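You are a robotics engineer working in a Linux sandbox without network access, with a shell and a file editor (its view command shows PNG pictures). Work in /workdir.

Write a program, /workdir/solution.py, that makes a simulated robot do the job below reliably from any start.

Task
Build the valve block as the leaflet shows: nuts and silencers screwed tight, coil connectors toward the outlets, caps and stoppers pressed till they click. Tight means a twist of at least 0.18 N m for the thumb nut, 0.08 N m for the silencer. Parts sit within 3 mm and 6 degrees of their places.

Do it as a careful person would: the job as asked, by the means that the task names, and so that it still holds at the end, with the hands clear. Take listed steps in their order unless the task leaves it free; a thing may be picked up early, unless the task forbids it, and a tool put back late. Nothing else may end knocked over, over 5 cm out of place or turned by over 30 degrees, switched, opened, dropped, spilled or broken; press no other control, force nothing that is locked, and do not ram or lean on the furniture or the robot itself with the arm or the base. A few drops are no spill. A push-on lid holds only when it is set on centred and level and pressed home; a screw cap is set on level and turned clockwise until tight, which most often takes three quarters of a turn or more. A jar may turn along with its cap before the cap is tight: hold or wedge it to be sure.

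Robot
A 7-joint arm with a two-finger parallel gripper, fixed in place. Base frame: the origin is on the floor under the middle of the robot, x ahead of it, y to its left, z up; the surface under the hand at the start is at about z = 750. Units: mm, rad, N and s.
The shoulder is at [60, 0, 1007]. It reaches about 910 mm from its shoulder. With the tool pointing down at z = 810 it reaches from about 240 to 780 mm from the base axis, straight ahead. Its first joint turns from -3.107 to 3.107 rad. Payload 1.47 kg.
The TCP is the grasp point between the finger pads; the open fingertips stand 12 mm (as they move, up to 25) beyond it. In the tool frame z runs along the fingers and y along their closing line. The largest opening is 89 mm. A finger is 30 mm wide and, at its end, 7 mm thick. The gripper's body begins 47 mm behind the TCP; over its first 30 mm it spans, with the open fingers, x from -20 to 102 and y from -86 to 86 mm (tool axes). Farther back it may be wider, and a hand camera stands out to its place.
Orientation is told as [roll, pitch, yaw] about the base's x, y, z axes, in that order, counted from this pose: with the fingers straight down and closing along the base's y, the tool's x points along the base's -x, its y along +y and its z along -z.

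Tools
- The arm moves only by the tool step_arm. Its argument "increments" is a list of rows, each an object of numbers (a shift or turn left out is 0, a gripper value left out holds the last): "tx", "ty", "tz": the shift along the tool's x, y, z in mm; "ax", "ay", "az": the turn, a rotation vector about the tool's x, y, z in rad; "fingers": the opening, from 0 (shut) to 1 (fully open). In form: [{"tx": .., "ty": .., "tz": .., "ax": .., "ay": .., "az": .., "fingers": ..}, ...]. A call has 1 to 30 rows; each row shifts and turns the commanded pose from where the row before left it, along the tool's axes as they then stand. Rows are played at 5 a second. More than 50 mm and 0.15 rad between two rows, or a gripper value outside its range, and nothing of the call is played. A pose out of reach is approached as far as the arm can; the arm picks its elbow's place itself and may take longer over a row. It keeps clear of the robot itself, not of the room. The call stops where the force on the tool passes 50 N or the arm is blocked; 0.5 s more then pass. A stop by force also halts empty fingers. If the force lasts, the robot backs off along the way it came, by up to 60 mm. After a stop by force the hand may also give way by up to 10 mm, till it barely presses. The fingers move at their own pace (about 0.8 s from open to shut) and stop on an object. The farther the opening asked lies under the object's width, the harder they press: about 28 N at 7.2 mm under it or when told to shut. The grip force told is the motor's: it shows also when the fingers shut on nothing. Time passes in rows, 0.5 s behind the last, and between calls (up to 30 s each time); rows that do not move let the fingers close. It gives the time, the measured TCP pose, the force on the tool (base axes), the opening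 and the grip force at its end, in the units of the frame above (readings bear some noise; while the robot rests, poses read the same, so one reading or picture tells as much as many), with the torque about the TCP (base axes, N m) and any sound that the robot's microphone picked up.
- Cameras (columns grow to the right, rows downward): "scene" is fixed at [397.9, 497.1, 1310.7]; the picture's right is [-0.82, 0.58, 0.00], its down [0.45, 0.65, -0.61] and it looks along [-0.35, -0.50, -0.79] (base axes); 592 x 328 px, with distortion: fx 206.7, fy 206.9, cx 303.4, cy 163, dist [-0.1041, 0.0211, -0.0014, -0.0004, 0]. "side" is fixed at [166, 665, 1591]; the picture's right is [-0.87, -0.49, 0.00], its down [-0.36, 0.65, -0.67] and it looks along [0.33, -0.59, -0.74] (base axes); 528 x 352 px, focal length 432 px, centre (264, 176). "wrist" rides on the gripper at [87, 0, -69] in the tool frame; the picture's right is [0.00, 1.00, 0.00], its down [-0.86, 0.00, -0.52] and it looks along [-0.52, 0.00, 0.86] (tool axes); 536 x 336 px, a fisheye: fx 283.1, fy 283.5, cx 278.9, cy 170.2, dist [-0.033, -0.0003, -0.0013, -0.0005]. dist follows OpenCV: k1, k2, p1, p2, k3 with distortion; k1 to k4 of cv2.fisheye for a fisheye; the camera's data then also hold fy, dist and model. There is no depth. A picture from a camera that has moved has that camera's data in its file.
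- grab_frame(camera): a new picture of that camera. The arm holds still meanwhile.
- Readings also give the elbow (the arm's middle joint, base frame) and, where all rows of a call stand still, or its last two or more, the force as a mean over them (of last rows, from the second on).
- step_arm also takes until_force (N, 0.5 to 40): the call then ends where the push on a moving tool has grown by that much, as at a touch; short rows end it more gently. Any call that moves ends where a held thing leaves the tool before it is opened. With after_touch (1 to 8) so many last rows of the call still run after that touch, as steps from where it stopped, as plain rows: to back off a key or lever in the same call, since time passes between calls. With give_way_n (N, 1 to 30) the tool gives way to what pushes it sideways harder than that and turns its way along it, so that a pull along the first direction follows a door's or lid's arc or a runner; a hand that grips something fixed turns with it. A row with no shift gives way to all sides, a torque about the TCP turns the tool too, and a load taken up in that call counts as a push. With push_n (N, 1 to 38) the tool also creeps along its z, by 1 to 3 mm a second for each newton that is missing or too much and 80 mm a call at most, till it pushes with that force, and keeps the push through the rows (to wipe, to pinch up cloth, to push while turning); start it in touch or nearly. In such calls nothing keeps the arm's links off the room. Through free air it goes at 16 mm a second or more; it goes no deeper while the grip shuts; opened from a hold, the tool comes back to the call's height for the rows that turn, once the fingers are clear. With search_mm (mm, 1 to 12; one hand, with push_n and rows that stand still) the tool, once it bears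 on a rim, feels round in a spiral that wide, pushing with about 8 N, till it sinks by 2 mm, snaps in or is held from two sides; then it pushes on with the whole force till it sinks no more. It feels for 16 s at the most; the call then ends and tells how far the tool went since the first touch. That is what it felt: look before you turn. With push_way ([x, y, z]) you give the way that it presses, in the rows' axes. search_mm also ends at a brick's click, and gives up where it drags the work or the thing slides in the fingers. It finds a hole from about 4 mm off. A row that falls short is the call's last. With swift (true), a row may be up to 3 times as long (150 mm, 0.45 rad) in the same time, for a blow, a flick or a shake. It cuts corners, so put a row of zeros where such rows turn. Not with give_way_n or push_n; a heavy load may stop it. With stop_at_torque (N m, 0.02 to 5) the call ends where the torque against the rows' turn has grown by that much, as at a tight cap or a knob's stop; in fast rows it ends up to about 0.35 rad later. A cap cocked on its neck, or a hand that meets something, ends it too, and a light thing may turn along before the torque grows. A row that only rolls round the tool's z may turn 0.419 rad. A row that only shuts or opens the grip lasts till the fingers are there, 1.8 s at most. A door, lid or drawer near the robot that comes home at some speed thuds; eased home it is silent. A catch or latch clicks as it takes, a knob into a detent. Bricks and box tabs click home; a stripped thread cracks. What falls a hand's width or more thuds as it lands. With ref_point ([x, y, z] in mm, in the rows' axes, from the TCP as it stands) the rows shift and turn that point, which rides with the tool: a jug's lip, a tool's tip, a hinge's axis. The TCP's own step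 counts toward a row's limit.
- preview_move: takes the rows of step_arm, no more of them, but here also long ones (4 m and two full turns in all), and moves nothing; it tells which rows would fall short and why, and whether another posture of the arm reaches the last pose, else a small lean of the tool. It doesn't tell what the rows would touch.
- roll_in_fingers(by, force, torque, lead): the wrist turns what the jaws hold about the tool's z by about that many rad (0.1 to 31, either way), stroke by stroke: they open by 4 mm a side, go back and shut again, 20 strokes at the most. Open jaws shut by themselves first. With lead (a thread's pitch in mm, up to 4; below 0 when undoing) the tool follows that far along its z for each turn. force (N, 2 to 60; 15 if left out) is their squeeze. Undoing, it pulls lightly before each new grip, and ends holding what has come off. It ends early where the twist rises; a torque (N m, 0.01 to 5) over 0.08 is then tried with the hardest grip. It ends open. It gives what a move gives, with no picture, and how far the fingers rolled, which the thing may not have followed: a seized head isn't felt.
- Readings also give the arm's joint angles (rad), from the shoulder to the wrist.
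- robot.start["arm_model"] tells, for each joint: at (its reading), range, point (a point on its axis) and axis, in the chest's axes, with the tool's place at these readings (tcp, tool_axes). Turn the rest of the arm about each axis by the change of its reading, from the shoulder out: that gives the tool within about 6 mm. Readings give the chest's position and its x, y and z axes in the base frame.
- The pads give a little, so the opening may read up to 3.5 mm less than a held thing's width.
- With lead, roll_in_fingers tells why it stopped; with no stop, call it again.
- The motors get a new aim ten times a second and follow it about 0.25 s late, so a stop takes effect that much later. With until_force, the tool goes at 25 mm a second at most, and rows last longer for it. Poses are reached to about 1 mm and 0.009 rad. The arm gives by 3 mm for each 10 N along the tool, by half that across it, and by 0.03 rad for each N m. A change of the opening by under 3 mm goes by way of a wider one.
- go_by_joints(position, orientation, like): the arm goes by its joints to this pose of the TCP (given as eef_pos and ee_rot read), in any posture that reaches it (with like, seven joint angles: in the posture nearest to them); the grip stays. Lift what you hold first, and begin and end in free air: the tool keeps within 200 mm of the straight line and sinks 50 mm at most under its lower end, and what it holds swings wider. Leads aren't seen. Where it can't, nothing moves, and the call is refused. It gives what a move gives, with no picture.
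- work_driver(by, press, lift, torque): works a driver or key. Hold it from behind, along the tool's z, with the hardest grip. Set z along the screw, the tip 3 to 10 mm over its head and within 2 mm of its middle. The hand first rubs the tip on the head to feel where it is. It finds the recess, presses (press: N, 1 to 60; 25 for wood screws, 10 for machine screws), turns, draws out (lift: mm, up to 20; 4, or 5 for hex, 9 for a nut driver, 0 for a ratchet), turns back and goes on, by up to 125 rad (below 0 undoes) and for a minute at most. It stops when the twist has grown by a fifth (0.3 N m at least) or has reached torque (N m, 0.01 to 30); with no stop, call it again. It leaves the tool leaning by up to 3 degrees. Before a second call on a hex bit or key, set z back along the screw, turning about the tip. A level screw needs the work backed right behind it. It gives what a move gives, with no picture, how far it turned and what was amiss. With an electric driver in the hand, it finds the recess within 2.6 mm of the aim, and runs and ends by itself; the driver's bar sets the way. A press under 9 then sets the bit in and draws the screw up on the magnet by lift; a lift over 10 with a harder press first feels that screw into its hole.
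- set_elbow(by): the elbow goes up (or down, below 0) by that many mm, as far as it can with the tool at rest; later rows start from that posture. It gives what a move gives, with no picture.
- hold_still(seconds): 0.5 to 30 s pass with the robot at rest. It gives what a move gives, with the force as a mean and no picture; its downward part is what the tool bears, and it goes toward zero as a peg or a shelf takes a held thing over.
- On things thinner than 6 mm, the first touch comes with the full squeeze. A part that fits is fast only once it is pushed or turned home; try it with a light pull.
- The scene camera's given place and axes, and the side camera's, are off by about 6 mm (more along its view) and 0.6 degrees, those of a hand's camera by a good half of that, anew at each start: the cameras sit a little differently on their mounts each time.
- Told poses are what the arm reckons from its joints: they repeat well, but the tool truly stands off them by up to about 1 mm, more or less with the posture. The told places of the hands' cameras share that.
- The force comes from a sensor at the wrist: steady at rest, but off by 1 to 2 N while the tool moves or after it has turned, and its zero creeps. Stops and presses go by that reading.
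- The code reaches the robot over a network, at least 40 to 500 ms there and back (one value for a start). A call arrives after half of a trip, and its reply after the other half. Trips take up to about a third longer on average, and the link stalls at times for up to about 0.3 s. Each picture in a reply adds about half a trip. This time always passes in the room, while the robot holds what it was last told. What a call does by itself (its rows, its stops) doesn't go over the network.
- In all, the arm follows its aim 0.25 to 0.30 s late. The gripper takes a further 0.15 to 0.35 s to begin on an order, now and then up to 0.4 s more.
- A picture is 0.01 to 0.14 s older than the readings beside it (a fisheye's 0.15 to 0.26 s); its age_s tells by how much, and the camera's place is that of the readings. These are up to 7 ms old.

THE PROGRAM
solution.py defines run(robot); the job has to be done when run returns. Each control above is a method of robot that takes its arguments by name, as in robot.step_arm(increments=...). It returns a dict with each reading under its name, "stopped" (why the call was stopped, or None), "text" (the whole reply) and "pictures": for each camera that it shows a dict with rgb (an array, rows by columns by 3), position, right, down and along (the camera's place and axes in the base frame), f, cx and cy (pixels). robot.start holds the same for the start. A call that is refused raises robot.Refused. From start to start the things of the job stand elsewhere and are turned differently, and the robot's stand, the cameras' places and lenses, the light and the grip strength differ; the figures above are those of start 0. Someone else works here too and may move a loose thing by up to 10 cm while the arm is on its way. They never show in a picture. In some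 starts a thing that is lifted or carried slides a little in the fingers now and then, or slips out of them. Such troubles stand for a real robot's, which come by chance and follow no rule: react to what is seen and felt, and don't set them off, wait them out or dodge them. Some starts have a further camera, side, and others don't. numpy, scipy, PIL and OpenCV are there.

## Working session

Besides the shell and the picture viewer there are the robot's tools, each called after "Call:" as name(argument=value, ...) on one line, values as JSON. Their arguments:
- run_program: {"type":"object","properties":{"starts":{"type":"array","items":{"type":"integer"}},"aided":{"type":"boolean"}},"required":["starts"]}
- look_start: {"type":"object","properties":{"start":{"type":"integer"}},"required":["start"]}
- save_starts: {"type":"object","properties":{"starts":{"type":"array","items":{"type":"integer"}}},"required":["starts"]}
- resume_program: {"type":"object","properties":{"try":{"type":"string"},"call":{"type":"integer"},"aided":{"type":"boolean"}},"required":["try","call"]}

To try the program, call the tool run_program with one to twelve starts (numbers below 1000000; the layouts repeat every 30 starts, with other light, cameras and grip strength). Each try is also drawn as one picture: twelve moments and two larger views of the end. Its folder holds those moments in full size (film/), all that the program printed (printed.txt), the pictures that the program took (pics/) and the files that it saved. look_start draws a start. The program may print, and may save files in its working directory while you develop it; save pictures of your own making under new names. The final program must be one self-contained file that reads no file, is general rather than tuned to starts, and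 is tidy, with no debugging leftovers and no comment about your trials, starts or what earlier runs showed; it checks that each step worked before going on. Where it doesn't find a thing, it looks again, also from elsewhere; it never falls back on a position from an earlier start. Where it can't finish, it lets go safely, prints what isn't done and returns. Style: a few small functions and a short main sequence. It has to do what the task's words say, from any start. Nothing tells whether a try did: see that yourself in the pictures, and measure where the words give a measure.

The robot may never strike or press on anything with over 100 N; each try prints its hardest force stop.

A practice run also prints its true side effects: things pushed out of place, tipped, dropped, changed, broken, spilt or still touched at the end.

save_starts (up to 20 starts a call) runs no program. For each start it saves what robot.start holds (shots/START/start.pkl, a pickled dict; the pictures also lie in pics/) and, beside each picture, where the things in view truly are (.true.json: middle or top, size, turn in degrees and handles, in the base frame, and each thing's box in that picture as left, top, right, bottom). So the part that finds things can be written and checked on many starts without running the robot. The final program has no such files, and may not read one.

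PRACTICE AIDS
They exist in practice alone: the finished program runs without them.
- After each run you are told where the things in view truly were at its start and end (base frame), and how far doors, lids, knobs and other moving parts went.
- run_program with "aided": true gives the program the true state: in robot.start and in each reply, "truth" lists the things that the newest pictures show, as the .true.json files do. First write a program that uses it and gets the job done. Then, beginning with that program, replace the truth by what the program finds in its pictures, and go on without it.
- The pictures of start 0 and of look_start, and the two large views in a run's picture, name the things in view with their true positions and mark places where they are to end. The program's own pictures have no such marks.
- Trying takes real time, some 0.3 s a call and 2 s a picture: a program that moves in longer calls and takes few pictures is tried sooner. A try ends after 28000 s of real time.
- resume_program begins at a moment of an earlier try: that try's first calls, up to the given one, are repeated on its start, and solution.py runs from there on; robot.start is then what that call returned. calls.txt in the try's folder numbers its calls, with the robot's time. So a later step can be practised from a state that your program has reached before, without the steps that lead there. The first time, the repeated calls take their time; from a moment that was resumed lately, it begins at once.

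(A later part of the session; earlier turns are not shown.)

View /workdir/runs/016_start21/film.png

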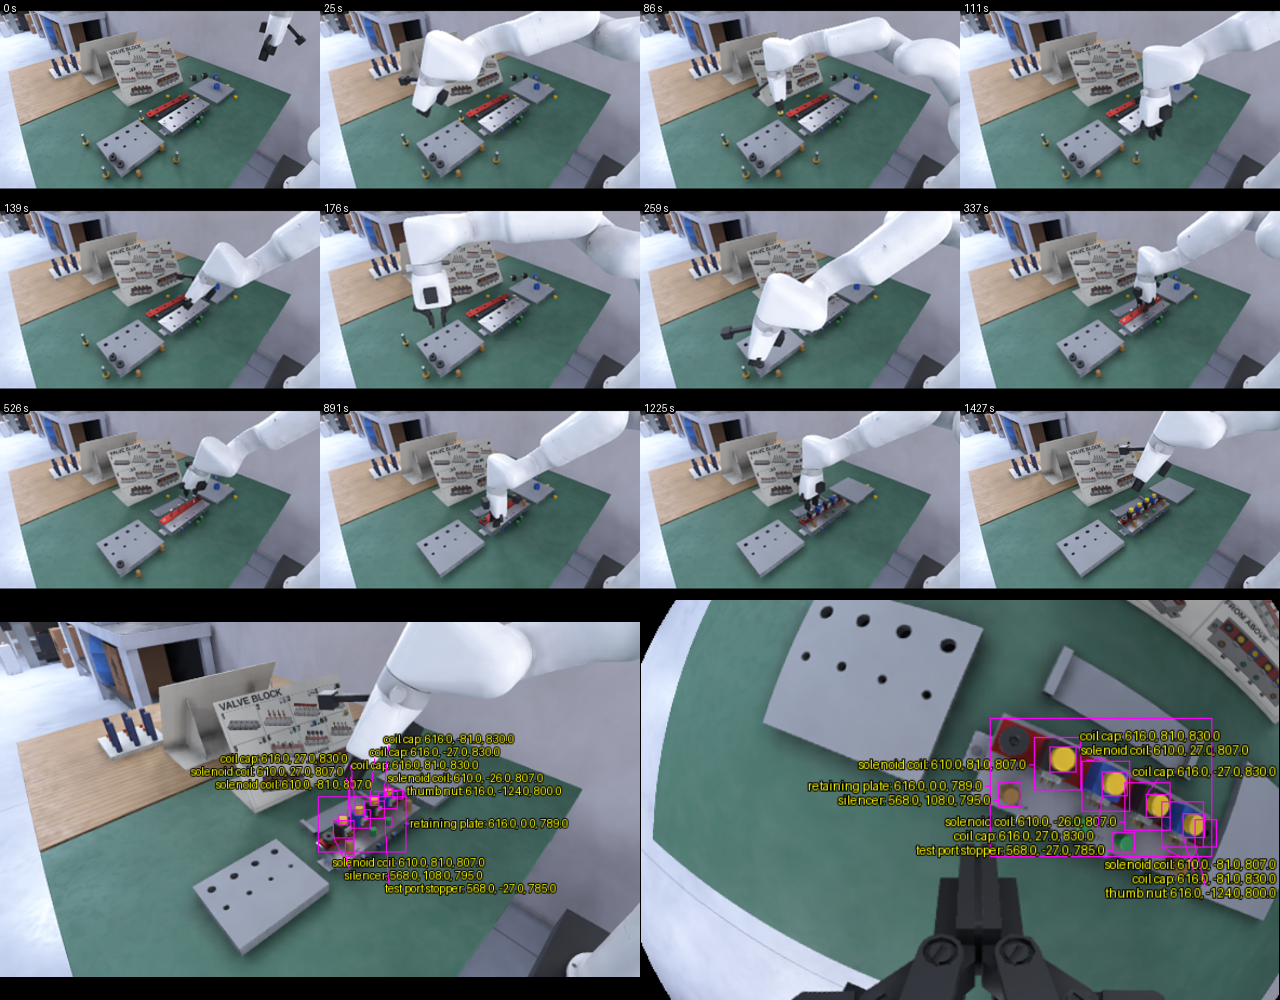

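```bash
cd /workdir && ls && wc -l src/* && cat src/a_shapes.py src/b_see.py
```

```text
dev
pics
runs
shots
solution.py
src
start0
tmp
  268 src/a_shapes.py
  254 src/b_see.py
  257 src/c_parts.py
  197 src/d_arm.py
  104 src/e_scene.py
  147 src/f_grasp.py
  221 src/g_build.py
   13 src/z_run.py
 1461 total
"""Builds the valve block as its leaflet shows, seeing through the wrist camera.

Lengths are mm, angles rad, forces N. A pose is a 4x4 matrix in the base frame.
"""
from collections import namedtuple
from contextlib import suppress
from functools import cache
from itertools import product

import cv2
import numpy as np
from scipy.optimize import least_squares
from scipy.spatial.transform import Rotation

cv2.setNumThreads(1)
RNG = np.random.default_rng(0)
TABLE = 750.0
UP = np.array([0.0, 0.0, 1.0])


class Trouble(Exception):
    """A step did not work out."""


# ---------------------------------------------------------------- geometry

def turn(vector):
    return Rotation.from_rotvec(vector).as_matrix()


def frame(place=(0, 0, 0), axes=np.eye(3)):
    """A pose, or a stack of poses."""
    place = np.asarray(place, float)
    pose = np.zeros(np.broadcast_shapes(place.shape[:-1], axes.shape[:-2]) + (4, 4))
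    pose[..., :3, :3], pose[..., :3, 3], pose[..., 3, 3] = axes, place, 1
    return pose


def level(x, y, z, yaw=0.0):
    return frame([x, y, z], turn([0, 0, yaw]))


def raised(pose, height):
    return frame(np.multiply.outer(height, UP)) @ pose


def put(pose, points):
    return np.asarray(points) @ pose[..., :3, :3].swapaxes(-1, -2) + pose[..., None, :3, 3]


def unit(vectors):
    return vectors / (np.linalg.norm(vectors, axis=-1, keepdims=True) + 1e-12)


def apart(a, b):
    return np.linalg.norm(a[..., :3, 3] - b[..., :3, 3], axis=-1)


def angle_between(a, b):
    return Rotation.from_matrix(b[:3, :3] @ a[:3, :3].T).magnitude()


def between(a, b, share):
    """The pose that share of the way from a to b."""
    spin = Rotation.from_matrix(b[:3, :3] @ a[:3, :3].T).as_rotvec()
    return frame(a[:3, 3] + share * (b - a)[:3, 3], turn(share * spin) @ a[:3, :3])


def yaw_of(pose):
    return np.arctan2(pose[1, 0], pose[0, 0])


def wrap(angle):
    return (angle + np.pi) % (2 * np.pi) - np.pi


def swing(a, b):
    """The shortest turn, as a rotation vector, that takes direction a to b."""
    axis = np.cross(a, b)
    return unit(axis + [1e-9, 0, 0]) * np.arctan2(np.linalg.norm(axis), np.dot(a, b))


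def grid(*axes):
    return np.stack(np.meshgrid(*axes, indexing="ij"), -1).astype(float)


def spread(half, step):
    """The middles of cells of about that size between -half and half."""
    count = max(1, round(2 * half / step))
    return (np.arange(count) + 0.5) * 2 * half / count - half


# ---------------------------------------------------------------- solids

MAT, GREY, RED, BLUE, BLACK, YELLOW, GREEN, TAN, BRASS, STEEL, HOLE, WHITE, ANY = range(13)
Solid = namedtuple("Solid", "round pose half paint")


def box(x, y, z, paint=ANY):
    """A box from three ranges; a single number is a size about zero."""
    low, high = np.array([(-r / 2, r / 2) if np.isscalar(r) else r for r in (x, y, z)], float).T
    return Solid(False, frame((low + high) / 2), abs(high - low) / 2, paint)


def rod(width, z, paint=ANY, at=(0, 0)):
    return Solid(True, frame([*at, np.mean(z)]), np.array([width, width, z[1] - z[0]]) / 2, paint)


def hole(width, z, at=(0, 0), paint=HOLE):
    return rod(width, (z - 0.15, z + 0.15), paint, at)


def slab(x, y, height, top=GREY, flanks=STEEL):
    """A block whose top is the plane z = 0."""
    return [box(x, y, (-height, -0.3), flanks), box(x, y, (-0.3, 0), top)]


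def moved(solids, pose):
    return [s._replace(pose=pose @ s.pose) for s in solids]


def cast(solids, origins, rays):
    """How far each ray goes till it meets a solid, and that solid's paint."""
    origins, rays = (np.asarray(a, np.float32) for a in np.broadcast_arrays(origins, rays))
    shape, origins, rays = rays.shape[:-1], origins.reshape(-1, 3), rays.reshape(-1, 3)
    depth, paint = np.full(len(rays), 1e4, np.float32), np.full(len(rays), ANY)
    along, square = (origins * rays).sum(1), (origins * origins).sum(1)
    for s in solids:
        middle, axes, half = (np.float32(a) for a in (s.pose[:3, 3], s.pose[:3, :3], s.half))
        miss = square - 2 * (origins @ middle) + middle @ middle - (rays @ middle - along) ** 2
        near = np.flatnonzero(miss < half @ half + 4)
        o, d = axes.T @ (origins[near] - middle).T, axes.T @ rays[near].T + np.float32(1e-7)
        reach = half[:, None] / abs(d)
        enter, leave = -o / d - reach, -o / d + reach
        if s.round:
            a = d[0] ** 2 + d[1] ** 2
            b = (o[0] * d[0] + o[1] * d[1]) / a
            chord = half[0] ** 2 / a - ((o[0] * d[1] - o[1] * d[0]) / a) ** 2
            chord = np.sign(chord) * np.sqrt(abs(chord))
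            enter[:2], leave[:2] = -b - chord, -b + chord
        enter, leave = enter.max(0), leave.min(0)
        hit = (enter < leave) & (leave > 0) & (enter < depth[near])
        depth[near[hit]], paint[near[hit]] = enter[hit], s.paint
    return depth.reshape(shape), paint.reshape(shape)


def ring(radius, step):
    angle = spread(np.pi, min(step / radius, 0.6))
    return np.stack([np.cos(angle), np.sin(angle), 0 * angle], 1)


def skin(s, step):
    """Points on a solid's surface, and their normals scaled by the area each stands for."""
    if s.round:
        radius, half = s.half[0], s.half[2]
        out, heights = ring(radius, step), spread(half, step)
        faces = [(out * radius + UP * z, out * 4 * np.pi * radius * half / len(heights)) for z in heights]
        bands = radius / 2 + spread(radius / 2, step)
        faces += [(ring(r, step) * r + UP * half * side, UP * side * 2 * np.pi * r * radius / len(bands))
                  for r in bands for side in (-1, 1)]
    else:
        faces = [(grid(*[[side * h] if i == axis else spread(h, step) for i, h in enumerate(s.half)]).reshape(-1, 3),
                  np.eye(3)[axis] * side * 4 * s.half.prod() / s.half[axis]) for axis in range(3) for side in (-1, 1)]
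    normals = np.concatenate([np.broadcast_to(n / len(p), p.shape) for p, n in faces])
    return put(s.pose, np.concatenate([p for p, _ in faces])), normals @ s.pose[:3, :3].T


def outline(s, step):
    """Points on a solid's edges (a rod's flanks as seen from x), and the stretch of edge at each."""
    if s.round:
        radius, half = s.half[0], s.half[2]
        out = ring(radius, step)
        lines = [(out * radius + UP * z, np.cross(UP, out) * 2 * np.pi * radius)
                 for z in ((-half, half) if half > 0.5 else (0,))]
        lines += [(grid([0], [y], spread(half, step)).reshape(-1, 3), UP * 2 * half)
                  for y in (-radius, radius) if half > 0.5]
    else:
        lines = [(grid(*[spread(h, step) if i == axis else (-h, h) for i, h in enumerate(s.half)]).reshape(-1, 3),
                  np.eye(3)[axis] * 8 * s.half[axis]) for axis in range(3)]
    tangents = np.concatenate([np.broadcast_to(t / len(p), p.shape) for p, t in lines])
    return put(s.pose, np.concatenate([p for p, _ in lines])), tangents @ s.pose[:3, :3].T


def gathered(sampler, solids, step):
    return [np.concatenate(column) for column in zip(*[sampler(s, step) for s in solids])]


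# ---------------------------------------------------------------- the things of the job
# A fixture's frame lies in its top face, x away from the robot.

BORES = [(20.7, y) for y in (-81, -27, 27, 81)]
STUDS = [(20.7, y) for y in (-123.5, 123.5)]
EXHAUSTS = [(-27.3, y) for y in (-107.7, 107.7)]
TEST_PORTS = [(-27.3, y) for y in (-27, 27)]

BLOCK = (slab(91, 286, 32) + [box(42, 330, (-32, -26), STEEL)]
         + [hole(w, 0, at, STEEL) for w, places in ((15.4, BORES), (9.6, EXHAUSTS), (7.8, TEST_PORTS)) for at in places]
         + [rod(w, (0.5, top), STEEL, at) for at in STUDS for w, top in ((14, 4), (8, 21))]
         + [box((-57, -45), (y - 8, y + 8), (-24, -8)) for _, y in BORES])
RACK_HOLES = [hole(w, 0, (x, y), STEEL) for y in (-78, -26, 26, 78) for x, w in ((58, 16), (0, 10))]
REST = [box(58, 204, (-22, -18), STEEL)] + [box(54, (y - 6, y + 6), (-22, -6), STEEL) for y in (-100, 100)]
LEAFLET = moved(slab(303, 421, 120, ANY, ANY), frame([151.5, 0, 0]))
GROUND = [box((280, 1000), 2000, (TABLE - 10, TABLE), MAT)]

QUARTERS = Rotation.create_group("O").as_matrix()


class Kind:
    """A sort of part, upright; the fingers grip its first solid.

    stances: the ways it rests on a table, as (tilt vector, height of its origin, regrasps till upright).
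    tips: the height of the fingertips on it when it is fitted.
    jaws: turns that take the y axis to a line along which the fingers may close; the first two suit it best.
    flip: the half turn that leaves it the same, unless it is round.
    """

    def __init__(self, name, paint, solids, stances, tips, jaws=(np.eye(3),), flip=None):
        self.name, self.paint, self.solids, self.stances, self.tips = name, paint, solids, stances, tips
        self.round, self.width, self.jaws = solids[0].round, 2 * solids[0].half[0], jaws
        self.symmetries = frame(axes=turn(np.outer(np.arange(48) * np.pi / 24, UP) if self.round else [(0, 0, 0), flip]))
        self.points = gathered(skin, solids, 3)[0]
        self.size = np.linalg.norm(self.points, axis=1).max()


Part = namedtuple("Part", "kind pose stance score quality", defaults=(0, 0, 1))


def round_stances(half, lying_tilt, lying_height):
    return [((0, 0, 0), half, 0), ((0, lying_tilt, 0), lying_height, 1), ((0, np.pi, 0), half, 2)]


def coil(name, paint):
    solids = [box(30, 30, 30, paint), box((-21, -15), 22, 20, WHITE), hole(13, 15), hole(13, -15)]
    solids += [box((-27, -21), (y - 0.6, y + 0.6), 6, BRASS) for y in (-6, 0, 6)]
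    stances = [((0, 0, 0), 15, 0), ((0, np.pi / 2, 0), 15, 1), ((np.pi / 2, 0, 0), 15, 2)]
    jaws = [np.eye(3), turn([np.pi / 2, 0, 0])]
    jaws += [flat @ turn([0, 0, angle]) for flat in jaws for angle in (-0.8, -0.45, 0.45, 0.8)]
    return Kind(name, paint, solids, stances, 0, jaws + list(turn([[0.8, 0, 0], UP * np.pi / 2])), (np.pi, 0, 0))


CARTRIDGE = Kind("cartridge", BRASS, [rod(12, (-12, 34), STEEL), rod(24, (-16, -12), BRASS),
                                      rod(14, (-34, -16), BRASS)], round_stances(34, 1.70, 10.4), 9)
NUT = Kind("thumb nut", BLACK, [rod(27.4, (-3, 8), BLACK), rod(16, (-8, -3), BLACK), hole(8, 8), hole(8, -8)],
           round_stances(8, np.pi / 2, 13.7), -3.5)
SILENCER = Kind("silencer", TAN, [rod(18, (-5, 18.5), TAN), rod(19.4, (-12.5, -5), BRASS),
                                  rod(9.5, (-18.5, -12.5), BRASS)], round_stances(18.5, 1.59, 9.2), 0)
STOPPER = Kind("stopper", GREEN, [rod(16, (-5, 17), GREEN), rod(8, (-17, -5), GREEN)],
               round_stances(17, np.pi / 2, 8), 0)
CAP = Kind("cap", YELLOW, [rod(21, (-7, 7), YELLOW), hole(12, -7)], round_stances(7, 1.53, 10.4), -4.5)
BLUE_COIL, BLACK_COIL = coil("blue coil", BLUE), coil("black coil", BLACK)
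KINDS = [CARTRIDGE, NUT, SILENCER, STOPPER, BLUE_COIL, BLACK_COIL, CAP]
PLATE = Kind("plate", RED, slab(34, 280, 6, RED, RED) + [hole(13, 0, (0, y), ANY) for _, y in BORES]
             + [hole(8.6, 0, (0, y), ANY) for _, y in STUDS], [((0, 0, 0), 6, 0)], -7, [turn(UP * np.pi / 2)], UP * np.pi)
SCREWS = {NUT: (1.25, 0.25), SILENCER: (0.91, 0.12)}  # lead in mm, torque in N m


def hand_solids(opening):
    """The gripper, its camera and the wrist in the tool frame, the two fingertips first."""
    tip, y = fingertip(opening), opening / 2
    links = [((-18, 0), 7), ((-38, -18), 11), ((-55, -38), 20), ((-72, -55), 35)]
    return ([box(30, (side * y, side * (y + thick)), np.add(z, tip)) for z, thick in links for side in (-1, 1)]
            + [box(40, 2 * min(86, y + 55), (-80, -47)), box(80, 130, (-160, -80)), box((-62, 0), 70, (-130, -85)),
               box((20, 107), 34, (-100, -66)), rod(100, (-300, -160))])


def fingertip(opening):
    """How far the fingertips stand beyond the TCP."""
    return np.interp(opening, [0, 13, 27, 40, 53, 70, 89], [24.7, 25, 24.8, 23.8, 22, 18.5, 12])


# ---------------------------------------------------------------- pictures

def pick(image, x, y, outside=0):
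    """The image's values at those columns and rows."""
    x, y = np.atleast_2d(np.float32(x), np.float32(y))
    return cv2.remap(image, x, y, cv2.INTER_LINEAR, borderValue=outside)


def blur(image, sigma):
    return cv2.GaussianBlur(image, (0, 0), sigma)


class Picture:
    """A wrist picture. Its camera's pose is the tool's pose times the mount."""
    mount = frame([86.8, 0, -70], turn([-0.4255, -0.4263, 1.529]))
    grey = np.zeros(3)

    def __init__(self, shot, tool, opening):
        self.rgb, self.tool, self.opening = shot["rgb"], tool, opening
        self.focal, self.middle = np.array([shot["f"], shot["fy"]]), np.array([shot["cx"], shot["cy"]])
        self.lens = np.r_[shot["dist"][3::-1], 1]

    @property
    def camera(self):
        return self.tool @ Picture.mount

    def project(self, points):
        camera = self.camera
        q = (points - camera[:3, 3]) @ camera[:3, :3]
        side = np.hypot(q[..., 0], q[..., 1]) + 1e-9
        angle = np.minimum(np.arctan2(side, q[..., 2]), 1.5)
        return q[..., :2] * (angle * np.polyval(self.lens, angle ** 2) / side)[..., None] * self.focal + self.middle

    def covers(self, pixels, margin=3):
        size = np.array(self.rgb.shape[1::-1])
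        inside = ((pixels > margin) & (pixels < size - 1 - margin)).all(-1)
        return inside & (np.linalg.norm(pixels - self.middle, axis=-1) < 272 - margin)

    def look(self, points, solids):
        """Colours along the rays to those points, and the depth and paint of what is known there."""
        eye, pixels = self.camera[:3, 3], self.project(points)
        fingers = moved(hand_solids(self.opening)[:9], self.tool)
        depth, paint = cast(solids + fingers, eye, unit(points - eye))
        depth[~self.covers(pixels)] = 0
        colours = pick(np.float32(self.rgb), pixels[..., 0], pixels[..., 1])
        return colours, depth, paint

    def sees(self, points, depth, slack=2):
        return depth > np.linalg.norm(points - self.camera[:3, 3], axis=-1) - slack


def tones(colours):
    """Log red over green, log blue over green, and log brightness."""
    red, green, blue = np.moveaxis(np.log(colours + 4), -1, 0)
    return np.stack([red - green, blue - green, (red + green + blue) / 3], -1)


# Each paint, relative to the fixtures' grey: a line of hues from ... to, its width, a range of brightness.
PAINTS = {
    MAT: ((-0.37, -0.20), (-0.24, -0.15), 0.01, (-1.3, 0.2)),
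    GREY: ((0.0, 0.0), (0.0, 0.01), 0.01, (-0.35, 0.6)),
    RED: ((0.8, -0.14), (1.4, -0.14), 0.05, (-2.5, 0.3)),
    BLUE: ((-0.8, 0.66), (-0.35, 0.52), 0.05, (-2.0, 0.3)),
    BLACK: ((0.0, 0.0), (-0.08, -0.04), 0.01, (-4.0, -0.55)),
    YELLOW: ((0.18, -0.9), (0.24, -1.6), 0.02, (-1.2, 0.3)),
    GREEN: ((-0.6, -0.43), (-1.05, -0.65), 0.02, (-1.5, 0.2)),
    TAN: ((0.25, -0.42), (0.32, -0.58), 0.02, (-1.3, 0.2)),
    BRASS: ((0.19, -0.58), (0.14, -0.85), 0.05, (-1.8, 0.4)),
    STEEL: ((0.0, 0.0), (-0.16, -0.12), 0.04, (-4.0, 1.0)),
    HOLE: ((0.0, 0.0), (0.0, 0.01), 9.0, (-5.0, -1.45)),
    WHITE: ((0.0, -0.03), (0.0, -0.09), 0.01, (-0.5, 0.7)),
    ANY: ((0.0, 0.0), (0.0, 0.01), 9.0, (-9.0, 9.0)),
}


def unlike(tone, paint):
    """How far tones are from a paint."""
    start, end, width, (dark, bright) = PAINTS[paint]
    line, hue = np.float32(end) - np.float32(start), tone[..., :2] - np.float32(start)
    hue = hue - np.clip(hue @ line / (line @ line), 0, 1)[..., None] * line
    off_hue = np.maximum(np.hypot(hue[..., 0], hue[..., 1]) - width, 0)
    return np.hypot(off_hue, 0.4 * (tone[..., 2] - np.clip(tone[..., 2], dark, bright)))


def evidence(colours, known):
    """A function that tells, from -1 to 1, where a paint explains the colours better than the known paints."""
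    tone = tones(colours) - np.float32(Picture.grey)
    rival = np.full(known.shape, 0.35, np.float32)
    for paint in np.unique(known):
        near = cv2.dilate(np.uint8(known == paint), np.ones((3, 3))) > 0
        rival[near] = np.minimum(rival[near], unlike(tone[near], paint))

    @cache
    def for_paint(paint):
        miss = unlike(tone, paint)
        return (rival - miss) / (rival + miss + 0.1)
    return for_paint


# ---------------------------------------------------------------- finding the fixtures

CELL = 4
PLAN = grid(np.arange(280, 960, CELL), np.arange(-800, 800, CELL), [0])[:, :, 0]


def redness(pictures, z):
    """The table seen from above: how much redder than the mat each cell at that height is."""
    points, layers = PLAN + UP * z, []
    for picture in pictures:
        colours, depth, _ = picture.look(points, [])
        layers.append(np.where(picture.sees(points, depth), tones(colours)[..., 0], np.nan))
    layers = np.sort(layers, 0)
    median = np.take_along_axis(layers, np.isfinite(layers).sum(0, keepdims=True) // 2, 0)[0]
    return median - np.nanpercentile(median[(PLAN[..., 0] < 800) & (abs(PLAN[..., 1]) < 450)], 25)


def find_rectangle(mask, sizes, z, yaws=np.arange(-0.48, 0.5, 0.04)):
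    """The pose and size at which a rectangle stands out best in a plan mask, and by how much."""
    def match(size, yaw):
        cells = int(np.hypot(*size) / 2 + 20) // CELL
        span = CELL * np.arange(-cells, cells + 1)
        beyond = (abs(grid(span, span) @ turn([0, 0, yaw])[:2, :2]) - np.array(size) / 2).max(-1)
        inner, rim = beyond < 0, abs(beyond - 10) < 10
        contrast = cv2.filter2D(np.float32(mask), -1, np.float32(inner / inner.sum() - rim / rim.sum()))
        x, y, _ = PLAN.reshape(-1, 3)[contrast.argmax()]
        return level(x, y, z, yaw), size, contrast.max()

    yaw = yaw_of(max((match(sizes[0], yaw) for yaw in yaws), key=lambda m: m[2])[0])
    return max((match(size, yaw) for size in sizes), key=lambda m: m[2])


def find_edges(picture, points, tangents, reach):
    """The strongest edge across each model edge: its pixel, its normal and a weight."""
    pixels = picture.project(points)
    along = unit(picture.project(points + 0.1 * unit(tangents)) - pixels)
    normal, steps = along[:, ::-1] * [1, -1], np.arange(-reach - 1, reach + 1.1, 0.5)
    image, across = blur(np.float32(picture.rgb), 0.7), pixels[:, None] + normal[:, None] * steps[:, None]
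    profile = sum(pick(image, *np.moveaxis(across + k * along[:, None], -1, 0)) for k in (-1, 0, 1)) / 3
    slope, steps = np.linalg.norm(profile[:, 2:] - profile[:, :-2], axis=2), steps[1:-1]
    peak = (slope * np.exp(-0.5 * (steps / reach) ** 2))[:, 1:-1].argmax(1) + 1
    a, b, c = (slope[np.arange(len(peak)), peak + k] for k in (-1, 0, 1))
    offset = steps[peak] + 0.5 * np.clip(0.5 * (a - c) / np.minimum(a - 2 * b + c, -1e-6), -1, 1)
    return pixels + normal * offset[:, None], normal, np.minimum(b / 15, 1) * (b > 4)


FLAT, ANY_POSE, STRETCH = [0, 1, 5], [0, 1, 2, 3, 4, 5], [0, 1, 5, 6, 7]


def fit_edges(pictures, solids, pose, free, reaches=(12, 8, 5, 3, 2), calibrate=False):
    """Moves a pose till the edges of its face z = 0 meet those in the pictures; tells the share that do.

    free picks out of three shifts, three turns and two stretches. calibrate fits the camera's mount too.
    """
    points, tangents = gathered(outline, [s for s in solids if s.half[2] < 0.5], 5)
    mount, values = Picture.mount, np.zeros(len(free) + 6 * calibrate)

    def shifted(values):
        step = np.zeros(10)
        step[free] = values[:len(free)]
        if calibrate:
            Picture.mount = mount @ frame(values[-6:-3], turn(values[-3:] / 200))
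        return pose @ frame(step[:3], turn(step[3:6] / 200)) @ np.diag(1 + step[6:] / 200)

    def misses(values, found):
        placed = put(shifted(values), points)
        return np.concatenate([((p.project(placed[seen]) - pixels) * normal).sum(1) * weight
                               for p, seen, pixels, normal, weight in found] + [0.03 * values])

    for reach in reaches:
        now = shifted(values)
        placed, along = put(now, points), tangents @ now[:3, :3].T
        shown = [(p, p.sees(placed, p.look(placed[None], [])[1][0])) for p in pictures]
        found = [(p, seen, *find_edges(p, placed[seen], along[seen], reach)) for p, seen in shown if seen.any()]
        values = least_squares(misses, values, args=(found,), loss="cauchy", f_scale=reach / 4, ftol=1e-4).x
    weights = np.concatenate([f[-1] for f in found] + [0 * values])
    return shifted(values), np.mean(abs(misses(values, found)) < weights)


def is_grey(red):
    return (red > 0.17) & (red < 0.8)


def find_block(pictures):
    """The block's pose; the camera's mount and its tone of grey are measured on it."""
    pose, _, _ = find_rectangle(is_grey(redness(pictures, TABLE + 30)), [(91, 286)], TABLE + 32)
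    pose, _ = fit_edges(pictures, BLOCK, pose, FLAT, (12, 8, 5))
    pose, met = fit_edges(pictures, BLOCK, pose, FLAT, (8, 5, 3, 2), calibrate=True)
    log('block', pose[:3, 3], yaw_of(pose), met)  #DEV
    if met < 0.7:
        raise Trouble("the block was not found")
    top = put(pose, grid(spread(35, 10), spread(130, 10), [0])[:, :, 0])
    looks = [picture.look(top, moved(BLOCK, pose)) for picture in pictures]
    Picture.grey = np.median(np.concatenate([tones(c)[(paint == GREY) & (d > 0)] for c, d, paint in looks]), 0)
    return pose


def find_slab(pictures, mask, width, height):
    """The rack or the tray, as solids; their lengths vary."""
    sizes = [(width + dx, 210 + dy) for dx in (0, -20, 20) for dy in (0, -20, 20, 40)]
    pose, size, _ = find_rectangle(mask, sizes, TABLE + height)
    pose, met = fit_edges(pictures, slab(*size, height), pose, STRETCH, (16, 12, 8, 5, 3, 2))
    stretch = np.linalg.norm(pose[:3, :2], axis=0)
    log('slab', pose[:3, 3], round(yaw_of(pose), 3), size, size * stretch, round(met, 2))  #DEV
    if met < 0.6:
        raise Trouble("the rack or the tray was not found")
    return level(*pose[:3, 3], yaw_of(pose)), slab(*size * stretch, height)


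def find_leaflet(pictures, mask):
    """The pose of the middle of the leaflet's lower edge; x runs up its slope."""
    pose, _, _ = find_rectangle(mask, [(40, 421)], TABLE + 4)
    pose, met = fit_edges(pictures, LEAFLET, pose @ frame([-20, 0, 0], turn([0, -1.07, 0])), ANY_POSE)
    log('leaflet', pose[:3, 3], Rotation.from_matrix(pose[:3, :3]).as_euler('xyz'), round(met, 2))  #DEV
    if met < 0.6:
        raise Trouble("the leaflet was not found")
    return pose


def find_plate(pictures):
    """The plate, wherever it lies."""
    finds = [find_rectangle(redness(pictures, z) > 0.8, [(34, 280)], z, spread(np.pi / 2, 0.06))
             for z in TABLE + np.array([8, 22, 45, 85])]
    pose, met = fit_edges(pictures, PLATE.solids, max(finds, key=lambda find: find[2])[0], ANY_POSE)
    flat = pose[2, 2] > np.cos(0.05)
    if flat:
        pose, met = fit_edges(pictures, PLATE.solids, level(*pose[:3, 3], yaw_of(pose)), [2] + FLAT, (3, 2))
    log('plate', pose[:3, 3], Rotation.from_matrix(pose[:3, :3]).as_euler('xyz'), round(met, 2))  #DEV
    if met < 0.6:
        raise Trouble("the plate was not found")
    return Part(PLATE, pose, 0 if flat else None, met, met)


def drawn_coils(leaflet):
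    """Where the leaflet's view from above shows the coil of each bore."""
    return put(leaflet, [[61.2, 0.57 * y - 101.5, 0] for _, y in BORES])


def read_coils(pictures, leaflet):
    """The kind of coil that the leaflet shows on each bore."""
    patch = grid(spread(9, 1), spread(9, 1), [0])[:, :, 0] @ leaflet[:3, :3].T
    points, readings = drawn_coils(leaflet)[:, None, None] + patch, []
    for picture in pictures:
        colours, depth, _ = picture.look(points.reshape(-1, len(patch), 3), [])
        hue = (tones(colours) - Picture.grey)[..., 1].reshape(len(BORES), -1)
        shown = picture.sees(points, depth.reshape(points.shape[:-1])).all((1, 2)) & (hue.min(1) < -0.5)
        readings.append(np.where(shown, np.percentile(hue, 85, axis=1), np.nan))
    blue = np.ma.median(np.ma.masked_invalid(readings), 0).filled(np.nan)
    log('coil reading', blue)  #DEV
    low, high = np.sort(blue)[1:3]
    if np.isnan(blue).any() or high - low < 0.15:
        raise Trouble("the leaflet could not be read")
    return [BLUE_COIL if b > low else BLACK_COIL for b in blue]
```

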